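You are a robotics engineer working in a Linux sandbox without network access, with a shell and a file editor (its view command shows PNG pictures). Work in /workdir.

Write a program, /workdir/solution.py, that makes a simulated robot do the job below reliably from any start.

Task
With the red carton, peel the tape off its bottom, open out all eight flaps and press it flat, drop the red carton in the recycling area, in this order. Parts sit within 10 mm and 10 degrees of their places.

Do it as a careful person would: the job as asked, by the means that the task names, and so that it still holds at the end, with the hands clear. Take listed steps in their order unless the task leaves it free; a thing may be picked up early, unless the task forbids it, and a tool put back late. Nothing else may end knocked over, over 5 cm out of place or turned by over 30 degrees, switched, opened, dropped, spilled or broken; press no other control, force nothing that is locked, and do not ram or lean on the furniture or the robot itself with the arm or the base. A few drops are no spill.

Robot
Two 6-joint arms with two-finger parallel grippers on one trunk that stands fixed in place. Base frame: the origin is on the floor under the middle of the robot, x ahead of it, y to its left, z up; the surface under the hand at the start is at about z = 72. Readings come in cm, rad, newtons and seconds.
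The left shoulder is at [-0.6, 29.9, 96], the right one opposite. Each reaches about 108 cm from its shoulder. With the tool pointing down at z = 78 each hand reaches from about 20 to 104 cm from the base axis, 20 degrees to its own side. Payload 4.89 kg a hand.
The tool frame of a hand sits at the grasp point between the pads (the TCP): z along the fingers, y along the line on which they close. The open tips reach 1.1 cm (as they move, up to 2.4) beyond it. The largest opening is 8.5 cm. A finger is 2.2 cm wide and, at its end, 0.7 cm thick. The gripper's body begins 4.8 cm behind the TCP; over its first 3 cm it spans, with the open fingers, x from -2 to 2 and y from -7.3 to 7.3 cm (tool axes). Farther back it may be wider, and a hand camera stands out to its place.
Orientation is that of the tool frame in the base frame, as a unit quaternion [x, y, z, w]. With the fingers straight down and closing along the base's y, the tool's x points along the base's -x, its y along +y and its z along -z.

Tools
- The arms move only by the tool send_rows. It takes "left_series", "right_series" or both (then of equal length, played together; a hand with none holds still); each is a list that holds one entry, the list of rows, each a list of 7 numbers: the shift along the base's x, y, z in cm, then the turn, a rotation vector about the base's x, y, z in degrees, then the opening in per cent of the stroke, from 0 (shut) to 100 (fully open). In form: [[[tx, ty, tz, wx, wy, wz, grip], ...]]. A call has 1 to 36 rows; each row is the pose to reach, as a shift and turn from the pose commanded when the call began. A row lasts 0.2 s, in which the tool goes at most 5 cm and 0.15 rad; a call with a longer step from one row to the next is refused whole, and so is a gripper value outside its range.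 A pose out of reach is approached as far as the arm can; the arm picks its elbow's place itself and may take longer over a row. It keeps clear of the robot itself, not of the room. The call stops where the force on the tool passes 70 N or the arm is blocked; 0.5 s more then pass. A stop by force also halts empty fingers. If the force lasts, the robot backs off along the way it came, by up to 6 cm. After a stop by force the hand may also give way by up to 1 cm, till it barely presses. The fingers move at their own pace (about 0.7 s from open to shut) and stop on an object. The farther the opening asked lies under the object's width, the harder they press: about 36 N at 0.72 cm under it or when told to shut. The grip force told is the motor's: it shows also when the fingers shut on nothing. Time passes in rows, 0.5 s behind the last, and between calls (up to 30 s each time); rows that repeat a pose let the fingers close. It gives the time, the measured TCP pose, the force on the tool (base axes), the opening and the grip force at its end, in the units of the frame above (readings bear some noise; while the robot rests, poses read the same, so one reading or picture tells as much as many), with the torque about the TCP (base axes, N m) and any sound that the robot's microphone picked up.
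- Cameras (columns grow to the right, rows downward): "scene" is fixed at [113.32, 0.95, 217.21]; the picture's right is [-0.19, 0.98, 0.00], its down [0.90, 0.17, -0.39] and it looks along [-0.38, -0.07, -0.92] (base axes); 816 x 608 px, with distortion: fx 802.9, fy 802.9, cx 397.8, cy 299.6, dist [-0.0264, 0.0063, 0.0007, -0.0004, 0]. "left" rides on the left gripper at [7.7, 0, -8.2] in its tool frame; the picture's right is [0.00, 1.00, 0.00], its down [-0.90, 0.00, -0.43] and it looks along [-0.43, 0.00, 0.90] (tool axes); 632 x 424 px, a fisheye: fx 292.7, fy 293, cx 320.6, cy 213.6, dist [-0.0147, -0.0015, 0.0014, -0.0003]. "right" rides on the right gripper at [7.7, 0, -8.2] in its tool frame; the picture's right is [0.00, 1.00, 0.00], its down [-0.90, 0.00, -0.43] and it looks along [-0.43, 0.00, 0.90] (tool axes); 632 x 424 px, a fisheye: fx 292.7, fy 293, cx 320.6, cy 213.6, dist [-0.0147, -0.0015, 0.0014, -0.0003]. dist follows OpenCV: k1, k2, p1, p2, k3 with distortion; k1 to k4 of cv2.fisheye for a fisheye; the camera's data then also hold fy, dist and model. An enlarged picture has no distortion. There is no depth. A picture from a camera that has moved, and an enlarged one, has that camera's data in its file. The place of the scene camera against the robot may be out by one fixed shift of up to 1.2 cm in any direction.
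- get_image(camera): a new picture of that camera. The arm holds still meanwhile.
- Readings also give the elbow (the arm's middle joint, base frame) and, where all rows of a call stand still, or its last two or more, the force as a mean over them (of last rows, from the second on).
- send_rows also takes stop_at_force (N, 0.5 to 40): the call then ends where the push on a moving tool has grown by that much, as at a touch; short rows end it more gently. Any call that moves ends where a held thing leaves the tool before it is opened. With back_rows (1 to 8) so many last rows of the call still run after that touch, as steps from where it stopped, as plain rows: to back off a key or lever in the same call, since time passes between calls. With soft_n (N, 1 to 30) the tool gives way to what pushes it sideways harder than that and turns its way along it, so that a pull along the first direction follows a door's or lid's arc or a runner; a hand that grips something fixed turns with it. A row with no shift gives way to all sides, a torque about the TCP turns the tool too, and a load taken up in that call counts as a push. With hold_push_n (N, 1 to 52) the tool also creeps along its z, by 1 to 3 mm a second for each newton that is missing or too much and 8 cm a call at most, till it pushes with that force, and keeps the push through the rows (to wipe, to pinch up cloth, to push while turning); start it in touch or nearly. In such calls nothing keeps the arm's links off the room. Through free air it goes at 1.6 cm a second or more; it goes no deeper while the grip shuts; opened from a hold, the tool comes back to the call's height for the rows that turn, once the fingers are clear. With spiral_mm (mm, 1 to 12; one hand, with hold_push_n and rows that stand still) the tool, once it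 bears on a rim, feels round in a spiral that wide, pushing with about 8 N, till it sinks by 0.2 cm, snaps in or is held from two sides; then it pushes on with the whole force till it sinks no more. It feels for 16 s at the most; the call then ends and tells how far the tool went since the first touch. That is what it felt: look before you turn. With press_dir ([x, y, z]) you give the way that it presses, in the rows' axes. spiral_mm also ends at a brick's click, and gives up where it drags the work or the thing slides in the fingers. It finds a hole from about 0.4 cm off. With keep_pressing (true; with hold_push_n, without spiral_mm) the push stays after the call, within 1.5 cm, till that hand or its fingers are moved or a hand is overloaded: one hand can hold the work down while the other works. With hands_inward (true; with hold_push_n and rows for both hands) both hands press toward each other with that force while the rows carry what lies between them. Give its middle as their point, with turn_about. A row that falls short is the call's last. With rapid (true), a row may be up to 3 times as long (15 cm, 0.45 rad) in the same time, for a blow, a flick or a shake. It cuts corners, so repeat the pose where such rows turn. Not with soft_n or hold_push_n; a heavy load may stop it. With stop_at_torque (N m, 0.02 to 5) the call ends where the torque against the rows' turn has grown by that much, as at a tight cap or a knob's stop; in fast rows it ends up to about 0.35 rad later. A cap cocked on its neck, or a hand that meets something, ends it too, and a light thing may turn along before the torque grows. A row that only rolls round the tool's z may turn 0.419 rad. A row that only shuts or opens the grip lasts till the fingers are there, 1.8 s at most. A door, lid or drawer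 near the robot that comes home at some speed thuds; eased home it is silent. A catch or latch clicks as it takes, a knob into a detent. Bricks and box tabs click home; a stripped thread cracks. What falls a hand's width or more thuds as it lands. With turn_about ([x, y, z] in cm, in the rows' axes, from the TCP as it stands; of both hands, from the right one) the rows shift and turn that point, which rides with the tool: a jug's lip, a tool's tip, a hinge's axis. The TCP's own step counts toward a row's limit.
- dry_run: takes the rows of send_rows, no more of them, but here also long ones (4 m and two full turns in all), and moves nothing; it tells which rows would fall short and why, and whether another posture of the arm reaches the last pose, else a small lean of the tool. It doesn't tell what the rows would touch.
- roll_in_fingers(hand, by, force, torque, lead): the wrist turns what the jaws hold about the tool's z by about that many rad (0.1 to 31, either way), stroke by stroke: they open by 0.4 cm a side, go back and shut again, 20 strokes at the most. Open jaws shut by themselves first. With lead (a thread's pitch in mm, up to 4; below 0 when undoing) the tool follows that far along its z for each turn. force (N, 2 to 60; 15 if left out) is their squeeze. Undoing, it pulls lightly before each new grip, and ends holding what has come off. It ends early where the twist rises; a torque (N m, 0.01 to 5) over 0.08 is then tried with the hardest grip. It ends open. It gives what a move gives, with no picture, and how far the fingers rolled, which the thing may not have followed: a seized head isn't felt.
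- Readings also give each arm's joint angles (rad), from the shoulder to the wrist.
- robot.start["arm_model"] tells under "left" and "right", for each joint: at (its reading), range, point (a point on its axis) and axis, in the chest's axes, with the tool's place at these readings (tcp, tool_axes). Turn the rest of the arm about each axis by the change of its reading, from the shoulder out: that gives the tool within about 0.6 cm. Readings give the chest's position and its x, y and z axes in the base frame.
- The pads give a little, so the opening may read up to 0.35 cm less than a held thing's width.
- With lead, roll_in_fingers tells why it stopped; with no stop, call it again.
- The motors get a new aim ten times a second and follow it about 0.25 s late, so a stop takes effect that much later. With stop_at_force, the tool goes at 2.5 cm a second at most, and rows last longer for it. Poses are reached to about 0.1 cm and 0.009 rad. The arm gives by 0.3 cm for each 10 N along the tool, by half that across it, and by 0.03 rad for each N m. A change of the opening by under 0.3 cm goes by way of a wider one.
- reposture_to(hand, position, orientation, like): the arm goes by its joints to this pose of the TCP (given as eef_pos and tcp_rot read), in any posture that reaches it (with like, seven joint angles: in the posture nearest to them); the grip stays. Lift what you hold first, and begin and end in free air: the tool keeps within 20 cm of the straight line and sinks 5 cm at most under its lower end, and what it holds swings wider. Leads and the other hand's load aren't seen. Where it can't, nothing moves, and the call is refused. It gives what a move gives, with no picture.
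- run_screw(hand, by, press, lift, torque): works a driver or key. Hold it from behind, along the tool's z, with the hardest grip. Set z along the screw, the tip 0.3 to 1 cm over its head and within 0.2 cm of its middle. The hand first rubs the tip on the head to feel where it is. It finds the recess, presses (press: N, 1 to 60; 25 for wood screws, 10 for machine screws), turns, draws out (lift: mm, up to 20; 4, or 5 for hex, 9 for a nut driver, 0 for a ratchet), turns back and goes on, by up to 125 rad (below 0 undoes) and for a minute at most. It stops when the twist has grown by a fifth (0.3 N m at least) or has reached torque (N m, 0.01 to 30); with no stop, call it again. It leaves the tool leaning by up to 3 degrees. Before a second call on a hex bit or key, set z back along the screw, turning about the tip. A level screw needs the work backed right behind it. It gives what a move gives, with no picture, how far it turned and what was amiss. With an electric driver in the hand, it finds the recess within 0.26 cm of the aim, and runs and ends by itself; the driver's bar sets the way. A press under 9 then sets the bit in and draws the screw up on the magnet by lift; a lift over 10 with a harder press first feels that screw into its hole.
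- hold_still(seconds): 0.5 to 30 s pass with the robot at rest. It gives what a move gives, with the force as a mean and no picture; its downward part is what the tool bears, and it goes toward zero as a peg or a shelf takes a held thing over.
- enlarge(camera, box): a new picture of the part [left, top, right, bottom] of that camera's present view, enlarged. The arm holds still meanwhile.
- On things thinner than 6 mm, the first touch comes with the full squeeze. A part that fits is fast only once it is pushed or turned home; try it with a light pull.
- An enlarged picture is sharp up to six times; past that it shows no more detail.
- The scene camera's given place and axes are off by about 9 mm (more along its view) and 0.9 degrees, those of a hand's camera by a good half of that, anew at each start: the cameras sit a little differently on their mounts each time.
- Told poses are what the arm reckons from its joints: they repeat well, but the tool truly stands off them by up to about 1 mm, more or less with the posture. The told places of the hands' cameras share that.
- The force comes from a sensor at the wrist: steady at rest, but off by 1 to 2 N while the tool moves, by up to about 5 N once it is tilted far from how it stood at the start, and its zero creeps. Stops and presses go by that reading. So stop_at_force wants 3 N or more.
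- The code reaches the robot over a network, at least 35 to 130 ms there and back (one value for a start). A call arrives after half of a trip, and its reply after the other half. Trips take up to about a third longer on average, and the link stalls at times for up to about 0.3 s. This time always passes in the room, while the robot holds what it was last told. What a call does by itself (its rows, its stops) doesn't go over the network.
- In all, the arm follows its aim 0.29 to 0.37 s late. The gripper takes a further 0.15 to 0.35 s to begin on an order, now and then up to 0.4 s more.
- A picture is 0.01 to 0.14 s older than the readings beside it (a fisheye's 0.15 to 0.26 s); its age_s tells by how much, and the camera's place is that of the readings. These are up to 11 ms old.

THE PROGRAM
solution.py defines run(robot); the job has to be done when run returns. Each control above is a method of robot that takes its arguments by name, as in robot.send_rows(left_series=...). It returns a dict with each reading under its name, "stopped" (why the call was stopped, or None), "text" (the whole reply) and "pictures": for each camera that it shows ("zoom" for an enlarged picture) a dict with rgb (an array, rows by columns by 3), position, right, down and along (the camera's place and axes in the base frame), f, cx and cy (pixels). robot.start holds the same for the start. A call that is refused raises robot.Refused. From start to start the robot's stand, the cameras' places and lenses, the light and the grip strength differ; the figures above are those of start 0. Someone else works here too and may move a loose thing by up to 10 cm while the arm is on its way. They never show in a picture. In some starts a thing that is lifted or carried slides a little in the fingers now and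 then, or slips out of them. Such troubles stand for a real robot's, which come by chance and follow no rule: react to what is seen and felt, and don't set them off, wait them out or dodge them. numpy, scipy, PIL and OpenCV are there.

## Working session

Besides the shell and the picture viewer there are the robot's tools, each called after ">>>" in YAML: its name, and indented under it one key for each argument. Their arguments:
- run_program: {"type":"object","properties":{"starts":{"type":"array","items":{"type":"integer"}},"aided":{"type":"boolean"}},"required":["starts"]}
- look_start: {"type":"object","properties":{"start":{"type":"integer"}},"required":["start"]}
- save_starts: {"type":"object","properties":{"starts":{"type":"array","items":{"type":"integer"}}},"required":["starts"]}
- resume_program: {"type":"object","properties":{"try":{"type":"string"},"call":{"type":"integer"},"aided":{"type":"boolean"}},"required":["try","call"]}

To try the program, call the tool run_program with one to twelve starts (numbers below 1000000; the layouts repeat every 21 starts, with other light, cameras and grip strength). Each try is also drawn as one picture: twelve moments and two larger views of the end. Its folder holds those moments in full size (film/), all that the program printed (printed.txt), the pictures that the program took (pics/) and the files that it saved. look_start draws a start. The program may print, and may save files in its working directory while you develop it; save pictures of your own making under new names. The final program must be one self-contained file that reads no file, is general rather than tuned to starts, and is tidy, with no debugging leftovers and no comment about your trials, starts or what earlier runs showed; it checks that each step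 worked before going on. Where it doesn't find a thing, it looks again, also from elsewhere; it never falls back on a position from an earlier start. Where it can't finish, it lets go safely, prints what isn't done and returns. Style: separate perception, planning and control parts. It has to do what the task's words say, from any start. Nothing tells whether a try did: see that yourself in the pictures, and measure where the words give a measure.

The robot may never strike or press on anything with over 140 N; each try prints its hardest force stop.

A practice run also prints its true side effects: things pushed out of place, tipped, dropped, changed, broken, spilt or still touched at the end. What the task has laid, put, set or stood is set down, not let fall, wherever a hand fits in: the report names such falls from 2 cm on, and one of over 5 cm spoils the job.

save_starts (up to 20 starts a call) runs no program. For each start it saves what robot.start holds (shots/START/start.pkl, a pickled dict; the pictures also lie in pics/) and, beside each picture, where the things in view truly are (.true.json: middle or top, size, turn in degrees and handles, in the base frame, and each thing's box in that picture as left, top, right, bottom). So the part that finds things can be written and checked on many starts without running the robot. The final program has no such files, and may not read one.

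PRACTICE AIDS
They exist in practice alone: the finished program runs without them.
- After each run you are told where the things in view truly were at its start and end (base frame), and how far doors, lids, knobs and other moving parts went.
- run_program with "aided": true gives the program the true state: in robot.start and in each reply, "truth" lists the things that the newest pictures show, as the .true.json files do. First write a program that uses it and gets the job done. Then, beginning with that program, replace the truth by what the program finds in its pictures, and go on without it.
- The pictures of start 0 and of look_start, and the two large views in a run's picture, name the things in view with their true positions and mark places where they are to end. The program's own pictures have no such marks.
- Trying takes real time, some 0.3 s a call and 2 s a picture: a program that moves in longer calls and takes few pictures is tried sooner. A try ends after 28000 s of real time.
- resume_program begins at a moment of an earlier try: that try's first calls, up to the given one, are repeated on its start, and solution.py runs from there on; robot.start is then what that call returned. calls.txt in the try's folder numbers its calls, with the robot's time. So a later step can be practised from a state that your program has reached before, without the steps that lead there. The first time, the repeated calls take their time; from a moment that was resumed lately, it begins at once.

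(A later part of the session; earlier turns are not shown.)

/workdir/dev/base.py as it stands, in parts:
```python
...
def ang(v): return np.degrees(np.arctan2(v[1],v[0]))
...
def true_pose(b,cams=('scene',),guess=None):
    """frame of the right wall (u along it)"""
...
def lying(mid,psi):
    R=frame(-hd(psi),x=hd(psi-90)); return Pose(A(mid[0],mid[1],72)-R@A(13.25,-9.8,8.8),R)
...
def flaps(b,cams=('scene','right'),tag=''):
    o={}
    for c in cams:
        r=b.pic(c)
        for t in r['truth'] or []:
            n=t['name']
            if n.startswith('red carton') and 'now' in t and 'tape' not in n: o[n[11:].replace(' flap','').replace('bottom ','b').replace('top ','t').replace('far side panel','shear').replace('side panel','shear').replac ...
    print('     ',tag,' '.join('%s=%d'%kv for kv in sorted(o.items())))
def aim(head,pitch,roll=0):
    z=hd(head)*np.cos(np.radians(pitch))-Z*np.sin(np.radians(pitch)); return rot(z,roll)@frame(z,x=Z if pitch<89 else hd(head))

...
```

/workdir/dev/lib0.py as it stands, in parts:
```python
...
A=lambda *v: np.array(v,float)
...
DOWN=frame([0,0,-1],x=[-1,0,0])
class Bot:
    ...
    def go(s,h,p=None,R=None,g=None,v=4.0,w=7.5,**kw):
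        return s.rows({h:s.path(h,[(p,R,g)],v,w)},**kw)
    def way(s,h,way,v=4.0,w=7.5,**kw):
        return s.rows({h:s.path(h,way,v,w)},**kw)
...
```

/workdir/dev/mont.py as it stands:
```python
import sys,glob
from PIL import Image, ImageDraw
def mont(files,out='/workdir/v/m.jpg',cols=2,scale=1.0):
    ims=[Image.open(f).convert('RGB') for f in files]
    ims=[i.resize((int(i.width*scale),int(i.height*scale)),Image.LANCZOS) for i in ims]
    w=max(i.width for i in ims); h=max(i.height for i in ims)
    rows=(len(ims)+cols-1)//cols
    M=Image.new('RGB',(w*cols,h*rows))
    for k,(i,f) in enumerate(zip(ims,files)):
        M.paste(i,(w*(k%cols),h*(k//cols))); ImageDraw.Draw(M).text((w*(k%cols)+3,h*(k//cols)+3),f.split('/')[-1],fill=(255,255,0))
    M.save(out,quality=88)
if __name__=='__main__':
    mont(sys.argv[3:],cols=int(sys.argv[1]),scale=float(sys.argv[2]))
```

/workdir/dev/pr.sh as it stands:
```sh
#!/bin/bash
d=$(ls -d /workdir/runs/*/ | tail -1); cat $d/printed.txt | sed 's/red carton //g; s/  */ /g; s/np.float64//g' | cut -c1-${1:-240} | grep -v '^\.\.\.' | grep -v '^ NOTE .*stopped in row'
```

>>> resume_program:
  try: "013_start0"
  call: 57
  aided: true

```text
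start 0: the program ran to its end; ended at 157 s after 53 calls; force stops 0; side effects: none; picture: runs/014_start0/film.png
truly, at the start (base frame, cm): red carton middle [59.0, -21.0, 80.8], turned -87.0 degrees; recycling area top [88.5, 12.0, 72.0], turned -90.0 degrees; red carton top right flap middle [72.5, -26.3, 92.4], turned to 51.2 degrees (shut 90.0, open 0.0); red carton top front flap middle [55.2, -21.2, 91.9], turned to -53.3 degrees (shut 90.0, open 0.0); green-marked carton top front flap middle [88.3, -43.9, 95.6], turned to -1.0 degrees (shut 90.0, open 0.0); red carton top left flap middle [71.9, -12.9, 93.7], turned to 27.4 degrees (shut 90.0, open 0.0); red carton side panel middle [72.7, -30.0, 80.8], turned to -0.0 degrees (shut 0.0, open 88.0); foil-lined carton top front flap middle [88.4, -60.5, 90.6], turned to -35.0 degrees (shut 90.0, open 0.0); green-marked carton middle [88.3, -43.9, 82.2], turned -93.0 degrees
truly, at the end (base frame, cm): red carton middle [84.9, -14.3, 81.8], turned 165.0 degrees; recycling area top [88.5, 12.0, 72.0], turned -90.0 degrees; red carton bottom left flap middle [69.3, -22.2, 87.7], turned to 51.3 degrees (shut 90.0, open 0.0); red carton bottom right flap middle [68.9, -22.6, 75.4], turned to 43.3 degrees (shut 90.0, open 0.0); red carton bottom back flap middle [61.8, -16.8, 81.7], turned to 89.8 degrees (shut 90.0, open 0.0); red carton tape length middle [63.1, -68.6, 74.4], turned to -45.5 degrees (shut 0.0, open 165.0); red carton tape length middle [63.9, -68.5, 74.4], turned to 156.0 degrees (shut 0.0, open 165.0); red carton bottom front flap middle [78.2, -21.1, 81.9], turned to 89.8 degrees (shut 90.0, open 0.0); green-marked carton middle [88.3, -43.9, 82.2], turned -93.0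 degrees; green-marked carton top front flap middle [88.3, -43.9, 95.6], turned to -1.0 degrees (shut 90.0, open 0.0); red carton tape length middle [61.6, -71.8, 74.4], turned to 9.9 degrees (shut 0.0, open 165.0); red carton tape length middle [58.9, -74.6, 74.4], turned to 7.3 degrees (shut 0.0, open 165.0); red carton far side panel middle [72.2, -11.0, 91.4], turned to -0.8 degrees (shut 0.0, open 88.0); red carton end panel middle [59.2, -7.7, 81.8], turned to 0.8 degrees (shut 0.0, open 88.0); foil-lined carton top front flap middle [88.4, -60.5, 90.6], turned to -35.0 degrees (shut 90.0, open 0.0); red carton top back flap middle [60.1, 5.0, 81.8], turned to -29.9 degrees (shut 90.0, open 0.0)
truly, parts that move: red carton top right flap turns from 90 (shut) to 0 (open) degrees: 51.2 at the start, 45.3 to 52 on the way, 45.3 at the end; red carton top front flap turns from 90 (shut) to 0 (open) degrees: -53.3 at the start, -55 to -53.1 on the way, -54.7 at the end; green-marked carton top front flap turns from 90 (shut) to 0 (open) degrees: -1 at the start, -1 to -1 on the way, -1 at the end; red carton top left flap turns from 90 (shut) to 0 (open) degrees: 27.4 at the start, -90.2 to 29.7 on the way, 29.2 at the end; red carton side panel turns from 0 (shut) to 88 (open) degrees: -0 at the start, -0.9 to 0.5 on the way, -0.8 at the end; foil-lined carton top front flap turns from 90 (shut) to 0 (open) degrees: -35 at the start, -35 to -35 on the way, -35 at the end; red carton far side panel turns from 0 (shut) to 88 (open) degrees: 0 at the start, -0.9 to 0.5 on the way, -0.8 at the end; red carton top back flap turns from 90 (shut) to 0 (open) degrees: -28.7 at the start, -30 to -28.7 on the way, -29.9 at the end
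................................................................................................................................................................................................................................................................................................................................................................................................................................................................................................................................................................................................................................................................................................................................................................................................................................................................................................................................................................................................................................................................................................................................................................................................................................................................................................................................................................................................................................................................................................................................................................................................................................................................................................................................................................................................................................................................................................................................................................................................................................................................................................................................................................................................................................................................................................................................................................................................................................................................................................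...................................................................................................
```

```bash
cd /workdir/dev; ./pr.sh
```

```text
 bottom_front=90 bottom_right=83 end_panel=-0 far_side_panel=0 c[76.8, -26.3, 81.8] yaw-28.0 tilt90 tape_length=-46 tape_length=10 tape_length=156 tape_length=3 tape_length=4 tape_length=5 top_back=-29 top_left=24
 pose [ 72.72 -34.2 81.8 ] u [-0.88 0.47 -0. ] w [0.47 0.88 0. ] mid [ 65.18 -20.2 81.75] psi -118.1
s -0.5 [0.1 2.4 0.62]
 bfront=90 bleft=84 bright=83 shear=0 tback=-29 tfront=-53 tleft=24 tright=49
s 0 [-0.56 1.7 1.09]
 bback=90 bfront=90 bleft=84 bright=83 shear=0 tback=-29 tleft=24 tright=49
s 0.35 [-1.32 1.79 0.93]
 bback=90 bfront=90 bleft=84 bright=83 shear=0 tback=-29 tleft=24 tright=49
s 0.7 [-0.68 1.3 1.49]
 bback=90 bfront=90 bleft=84 bright=83 shear=0 tback=-29 tleft=24 tright=49
out [25.96 -0.55] [-1.31 2.29 1.6 ]
 bback=90 bfront=90 bleft=82 bright=83 shear=0 tback=-29 tleft=24 tright=48
out [25.78 -1.12] [-0.31 2.5 1.98]
 bback=90 bfront=90 bleft=78 bright=83 shear=-1 tback=-29 tleft=24 tright=48
out [25.6 -1.69] [-1.04 2.3 1.68]
 bback=90 bfront=90 bleft=74 bright=83 shear=-1 tback=-29 tleft=25 tright=48
in [-0.56 1.7 1.09]
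 bback=90 bfront=90 bleft=68 bright=84 shear=-1 tback=-29 tfront=-53 tleft=26 tright=48
arc [0.52 1.1 1.19]
 bback=90 bfront=90 bleft=-7 bright=84 shear=-1 tback=-29 tleft=27 tright=48
arc [-0.65 2.7 1.36]
 bfront=90 bleft=7 bright=83 shear=-1 tback=-29 tleft=28 tright=48
 bfront=90 bleft=7 bright=83 shear=-1 tback=-29
CALL 29
 bottom_front=90 bottom_left=7 bottom_right=83 far_side_panel=-1 c[78.0, -26.5, 81.8] yaw158.0 tilt90 tape_length=-46 tape_length=10 tape_length=156 tape_length=3 tape_length=4 tape_length=5 tape_length=7 top_back=-29
 pose [ 74.72 -34.58 81.8 ] u [-0.93 0.37 -0. ] w [0.37 0.93 0. ] mid [ 65.66 -21.5 81.75] psi -111.7
 NOTE ['heard: thud']
 bback=90 bfront=90 bleft=89 bright=80 shear=1 tback=-30 tfront=-55 tleft=30 tright=46
[-0.6 -1.2 -1. ]
 bback=90 bfront=90 bleft=53 bright=41 shear=-1 tright=46
 bback=90 bfront=90 bleft=53 bright=41 shear=1 tright=46
CALL 36
[-1.7 -1.4 -2. ]
 bback=90 bfront=90 bleft=53 bright=43 shear=-1 tback=-30 tleft=29 tright=45
[-0.9 -0.7 -1.5]
 bback=90 bfront=90 bleft=53 bright=43 shear=1
[-1.5 -1.1 -1.6]
 bback=90 bfront=90 bleft=53 bright=43
 bback=90 bfront=90 bleft=53 bright=43 shear=-1
[-0.5 -1.9 -0.5]
 bback=90 bfront=90 bleft=51 bright=43 shear=-1 tback=-30 tfront=-55 tleft=29 tright=45
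[-0.8 -1.2 -1.1]
 bback=90 bfront=90 bleft=51 bright=43 shear=-1 tback=-30 tright=45
[-0.4 -1.6 -1. ]
 bback=90 bleft=51 bright=43 shear=-1 tback=-30 tleft=29 tright=45
 bback=90 bfront=90 bleft=51 bright=43 shear=1 tback=-30
 bottom_back=90 bottom_front=90 bottom_left=51 bottom_right=43 end_panel=1 far_side_panel=-1 c[84.9, -14.3, 81.8] yaw165.0 tilt90 tape_length=-46 tape_length=10 tape_length=156 tape_length=7 top_back=-30
 pose [ 82.61 -22.77 81.8 ] u [-0.97 0.25 -0. ] w [0.25 0.97 0. ] mid [ 71.98 -10.94 81.75] psi -104.5
```

View /workdir/runs/014_start0/film.png

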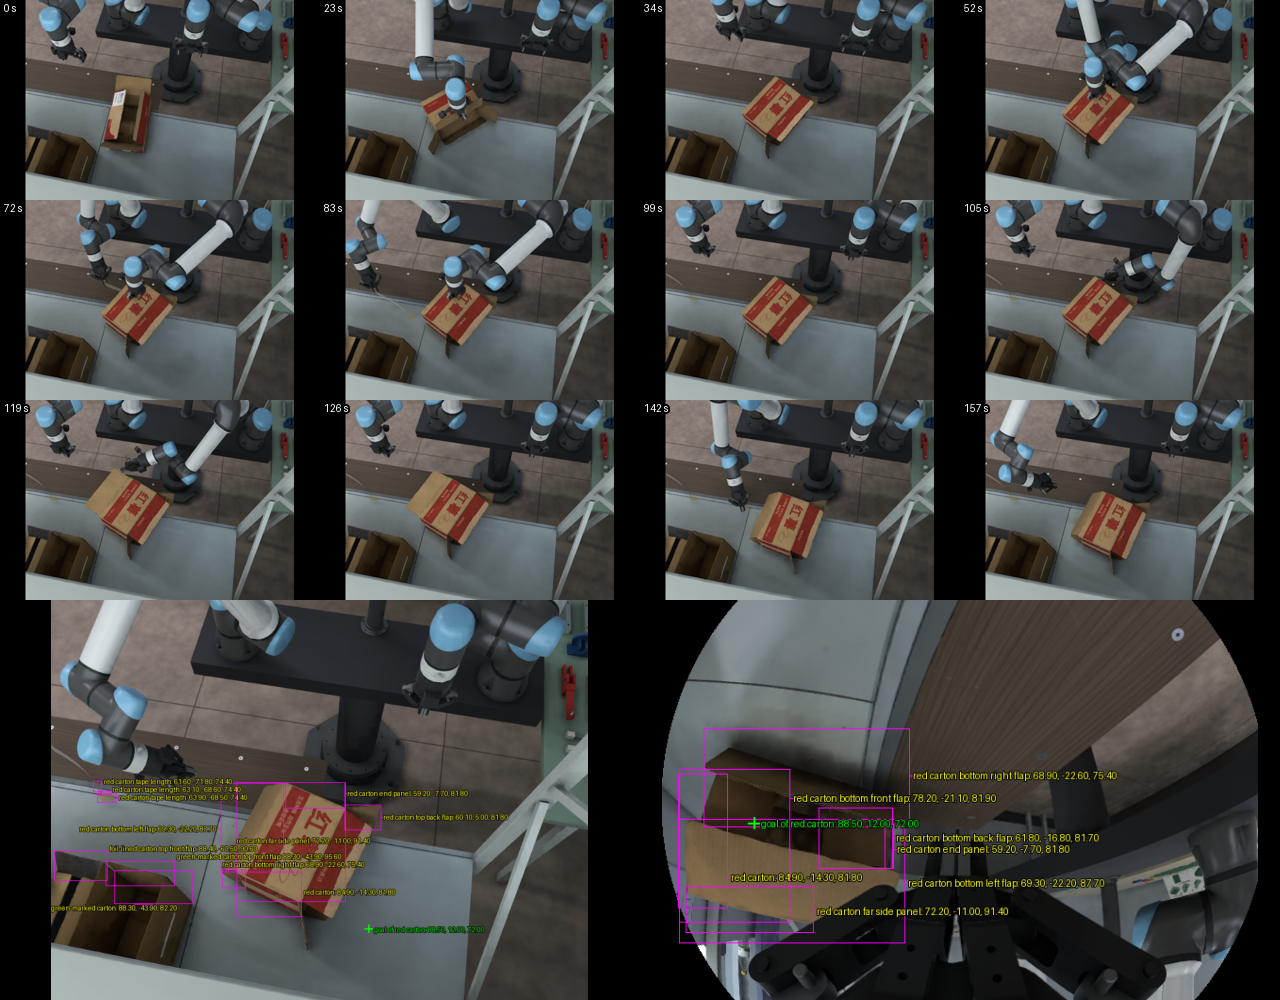

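```bash
cd /workdir/dev; ls ../runs/014_start0/pics/*.png | xargs -n1 basename | tr '\n' ' '; P=../runs/014_start0/pics; python3 mont.py 3 0.75 $(ls $P/*_left.png | sed -n '1p;5p;8p;9p;10p;11p')
```

```text
073_scene.png 074_scene.png 076_left.png 077_zoom.png 080_left.png 082_left.png 084_left.png 087_left.png 089_left.png 091_left.png 093_left.png 095_left.png 098_left.png 099_scene.png 101_left.png 102_scene.png 104_left.png 105_scene.png 106_scene.png 108_right.png 111_right.png 113_right.png 115_right.png 118_right.png 120_right.png 122_right.png 125_right.png 127_right.png 129_right.png 131_right.png 132_scene.png 
```

View /workdir/v/m.jpg

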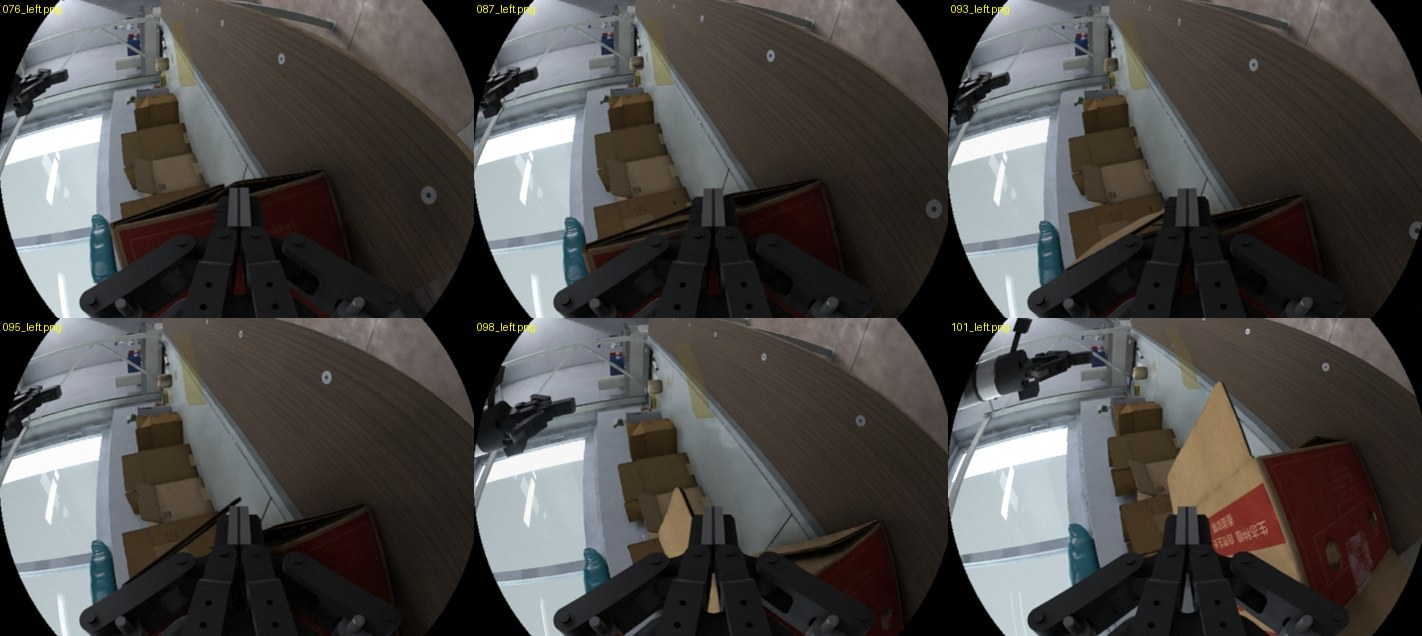

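```bash
cd /workdir/dev; sed -n '78,90p' ../runs/014_start0/calls.txt; cat > x.py <<'EOF'
def FAKE_AT(): return {'left':(A(42,15,112),DOWN),'right':(A(50,-55,105),DOWN)}
def run(robot):
    b=Bot(robot)
    C=true_pose(b,guess=lying((65.66,-21.5),-111.7))
    h='right'; R=aim(ang(C.R[:,2]),15,0)
    def T(a,r=7):  # flap angle a, tip under the flap
        v=9.65-r*np.sin(np.radians(a))-1.3*np.cos(np.radians(a))*(a>-90); w=0.2-r*np.cos(np.radians(a))+1.3*np.sin(np.radians(a))*0.2
        return (C(13.25,v,w)-2.35*R[:,2],R,0)
    b.way(h,[(C(13.25,10,-22),R,0),(C(13.25,4,-15),R,0),T(30)]); flaps(b,('scene',))
    a0=30
    for a in (-20,-50,-80,-110,-140):
        b.way(h,[T(k) for k in np.arange(a0,a-1,-10)]); flaps(b,('scene','right'),'held %d'%a)
        a0=a+50
        b.way(h,[T(k) for k in np.arange(a,a0+1,5)]); flaps(b,('scene','right'),'  released')
        robot.hold_still(seconds=8) if type(robot).__name__!='Fake' else 0; flaps(b,('scene','right'),'  8 s')
    b.go(h,C(13.25,18,-22)); 
    for k in range(3):
        robot.hold_still(seconds=10) if type(robot).__name__!='Fake' else 0; flaps(b,('scene','right'),'  10 s')
    true_pose(b)
    print('.'*2500)
EOF
cat lib0.py base.py x.py > ../solution.py; python3 fake.py 0 | grep call | cut -c1-200
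```

```text
78 118.7 s send_rows
79 118.8 s get_image
80 118.8 s get_image
81 122.0 s send_rows
82 122.1 s get_image
83 122.2 s get_image
84 125.6 s send_rows
85 125.7 s get_image
86 125.8 s get_image
87 125.9 s get_image
88 130.1 s send_rows
89 130.2 s get_image
90 134.3 s send_rows
     call 1 r q[-37  26 123 105  21  44] err0.000 dq0.13 s0.36
     call 2 r q[-38  18 121  93  22  42] err0.000 dq0.05 s0.36
     call 3 r q[-37  26 123 105  21  44] err0.000 dq0.03 s0.36
     call 4 r q[-35  15 120  94  20  47] err0.000 dq0.05 s0.34
     call 5 r q[-38  21 122  96  22  41] err0.000 dq0.02 s0.34
     call 6 r q[-31  13 121 102  18  56] err0.000 dq0.07 s0.31
     call 7 r q[-37  17 121  93  21  43] err0.000 dq0.03 s0.31
     call 8 r q[-27  15 123 119  16  70] err0.000 dq0.11 s0.27
     call 9 r q[-34  14 120  95  19  49] err0.000 dq0.06 s0.27
     call 10 r q[-23  20 124 139  15  84] err0.000 dq0.12 s0.26
     call 11 r q[-30  13 121 106  17  61] err0.000 dq0.06 s0.26
     call 12 r q[-53  15 110  62  34  23] err0.000 dq0.27 s0.34
```

>>> resume_program:
  try: "014_start0"
  call: 86
  aided: true

```text
start 0: the program ran to its end; ended at 240 s after 59 calls; force stops 0; side effects: none; picture: runs/015_start0/film.png
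truly, at the start (base frame, cm): red carton middle [59.0, -21.0, 80.8], turned -87.0 degrees; recycling area top [88.5, 12.0, 72.0], turned -90.0 degrees; red carton top right flap middle [72.5, -26.3, 92.4], turned to 51.2 degrees (shut 90.0, open 0.0); red carton top front flap middle [55.2, -21.2, 91.9], turned to -53.3 degrees (shut 90.0, open 0.0); green-marked carton top front flap middle [88.3, -43.9, 95.6], turned to -1.0 degrees (shut 90.0, open 0.0); red carton top left flap middle [71.9, -12.9, 93.7], turned to 27.4 degrees (shut 90.0, open 0.0); red carton side panel middle [72.7, -30.0, 80.8], turned to -0.0 degrees (shut 0.0, open 88.0); foil-lined carton top front flap middle [88.4, -60.5, 90.6], turned to -35.0 degrees (shut 90.0, open 0.0); green-marked carton middle [88.3, -43.9, 82.2], turned -93.0 degrees
truly, at the end (base frame, cm): red carton middle [79.6, -23.5, 81.8], turned -15.0 degrees; recycling area top [88.5, 12.0, 72.0], turned -90.0 degrees; red carton bottom left flap middle [63.3, -33.1, 91.2], turned to 2.8 degrees (shut 90.0, open 0.0); red carton bottom back flap middle [56.5, -26.0, 81.9], turned to 89.8 degrees (shut 90.0, open 0.0); red carton tape length middle [63.1, -68.6, 74.4], turned to -45.5 degrees (shut 0.0, open 165.0); red carton bottom front flap middle [72.9, -30.3, 81.7], turned to 90.0 degrees (shut 90.0, open 0.0); red carton tape length middle [63.9, -68.5, 74.4], turned to 156.0 degrees (shut 0.0, open 165.0); red carton bottom right flap middle [64.6, -29.1, 76.9], turned to 83.4 degrees (shut 90.0, open 0.0); red carton far side panel middle [66.7, -20.1, 91.4], turned to 0.9 degrees (shut 0.0, open 88.0); red carton tape length middle [61.6, -71.8, 74.4], turned to 9.9 degrees (shut 0.0, open 165.0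); green-marked carton top front flap middle [88.3, -43.9, 95.6], turned to -1.0 degrees (shut 90.0, open 0.0); red carton tape length middle [58.9, -74.6, 74.4], turned to 7.3 degrees (shut 0.0, open 165.0); foil-lined carton top front flap middle [88.4, -60.5, 90.6], turned to -35.0 degrees (shut 90.0, open 0.0); red carton tape length middle [56.8, -77.8, 74.4], turned to 4.7 degrees (shut 0.0, open 165.0); red carton end panel middle [54.0, -16.9, 81.8], turned to -0.9 degrees (shut 0.0, open 88.0); red carton top back flap middle [54.9, -4.2, 81.8], turned to -29.1 degrees (shut 90.0, open 0.0)
truly, parts that move: red carton top right flap turns from 90 (shut) to 0 (open) degrees: 51.2 at the start, 45.8 to 51.2 on the way, 45.8 at the end; red carton top front flap turns from 90 (shut) to 0 (open) degrees: -53.3 at the start, -77.4 to -53.1 on the way, -74.6 at the end; green-marked carton top front flap turns from 90 (shut) to 0 (open) degrees: -1 at the start, -1 to -1 on the way, -1 at the end; red carton top left flap turns from 90 (shut) to 0 (open) degrees: 27.4 at the start, 23.9 to 28.1 on the way, 26.3 at the end; red carton side panel turns from 0 (shut) to 88 (open) degrees: -0 at the start, -0.9 to 0.9 on the way, 0.9 at the end; foil-lined carton top front flap turns from 90 (shut) to 0 (open) degrees: -35 at the start, -35 to -35 on the way, -35 at the end; red carton bottom left flap turns from 90 (shut) to 0 (open) degrees: 83.6 at the start, -46.9 to 83.6 on the way, 2.8 at the end; red carton top back flap turns from 90 (shut) to 0 (open) degrees: -29.4 at the start, -29.4 to -28.9 on the way, -29.1 at the end
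................................................................................................................................................................................................................................................................................................................................................................................................................................................................................................................................................................................................................................................................................................................................................................................................................................................................................................................................................................................................................................................................................................................................................................................................................................................................................................................................................................................................................................................................................................................................................................................................................................................................................................................................................................................................................................................................................................................................................................................................................................................................................................................................................................................................................................................................................................................................................................................................................................................................................................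...................................................................................................
```

```bash
cd /workdir/dev; ./pr.sh
```

```text
 bottom_back=90 bottom_front=90 bottom_left=7 bottom_right=83 far_side_panel=-1 c[78.0, -26.5, 81.8] yaw158.0 tilt90 tape_length=-46 tape_length=10 tape_length=156 tape_length=3 tape_length=5 tape_length=7 top_back=-29
 pose [ 74.72 -34.58 81.8 ] u [-0.93 0.37 -0. ] w [0.37 0.93 0. ] mid [ 65.66 -21.5 81.75] psi -111.7
 bback=90 bfront=90 bleft=7 bright=83 shear=-1 tback=-29 tfront=-53 tleft=28 tright=48
 held -20 bback=90 bfront=90 bleft=-20 bright=83 shear=-1 tback=-29 tfront=-53 tleft=28 tright=48
 released bback=90 bfront=90 bleft=6 bright=83 shear=-1 tback=-29 tfront=-53 tleft=28 tright=48
 8 s bleft=6 bright=83 shear=-1 tback=-29 tfront=-53 tleft=28 tright=48
 held -50 bback=90 bfront=90 bleft=-43 bright=83 shear=-1 tback=-29 tfront=-53 tleft=28 tright=48
 released bback=90 bfront=90 bleft=-4 bright=83 shear=-1 tback=-29 tfront=-53 tleft=28 tright=48
 8 s bleft=-4 bright=83 shear=-1 tback=-29 tfront=-53 tleft=28 tright=47
 held -80 bback=90 bfront=90 bleft=-46 bright=83 shear=1 tback=-29 tfront=-59 tleft=27 tright=47
 released bback=90 bfront=90 bleft=-30 bright=83 shear=1 tback=-29 tfront=-59 tleft=27 tright=47
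 8 s bback=90 bfront=90 bleft=-30 bright=84 shear=1 tback=-29 tfront=-59 tleft=28 tright=47
 held -110 bback=90 bfront=90 bleft=-29 bright=84 shear=1 tback=-29 tfront=-75 tleft=26 tright=47
 released bback=90 bfront=90 bleft=-46 bright=84 shear=1 tback=-29 tfront=-75 tleft=26 tright=46
 8 s bback=90 bfront=90 bleft=-47 bright=84 shear=1 tback=-29 tfront=-74 tleft=27 tright=46
 held -140 bback=90 bfront=90 bleft=-9 bright=84 shear=1 tback=-29 tfront=-77 tleft=26 tright=46
 released bback=90 bfront=90 bleft=-39 bright=84 shear=1 tback=-29 tfront=-75 tleft=26 tright=46
 8 s bback=90 bfront=90 bleft=-39 bright=84 shear=1 tback=-29 tfront=-75 tleft=26 tright=46
 10 s bback=90 bfront=90 bleft=3 bright=83 shear=-1 tback=-29
 10 s bback=90 bfront=90 bleft=3 bright=83 shear=-1 tback=-29
 10 s bback=90 bfront=90 bleft=3 bright=83 shear=-1 tback=-29
 bottom_back=90 bottom_front=90 bottom_left=3 bottom_right=83 end_panel=-1 far_side_panel=1 c[79.6, -23.5, 81.8] yaw-15.0 tilt90 tape_length=-46 tape_length=10 tape_length=156 tape_length=5 tape_length=7 top_back=-29
 pose [ 77.66 -32.01 81.8 ] u [-0.97 0.25 -0. ] w [0.25 0.97 0. ] mid [ 67.03 -20.18 81.75] psi -104.5
```

```bash
cd /workdir/dev; P=../runs/015_start0/pics; ls $P/*_right.png | xargs -n1 basename | tr '\n' ' '; python3 mont.py 3 0.62 $(ls $P/*_right.png | sed -n '4p;7p;10p') $(ls $P/*_scene.png | sed -n '7p;10p;13p')
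```

```text
114_right.png 117_right.png 121_right.png 124_right.png 127_right.png 131_right.png 134_right.png 137_right.png 140_right.png 143_right.png 146_right.png 149_right.png 152_right.png 155_right.png 158_right.png 163_right.png 166_right.png 169_right.png 
```

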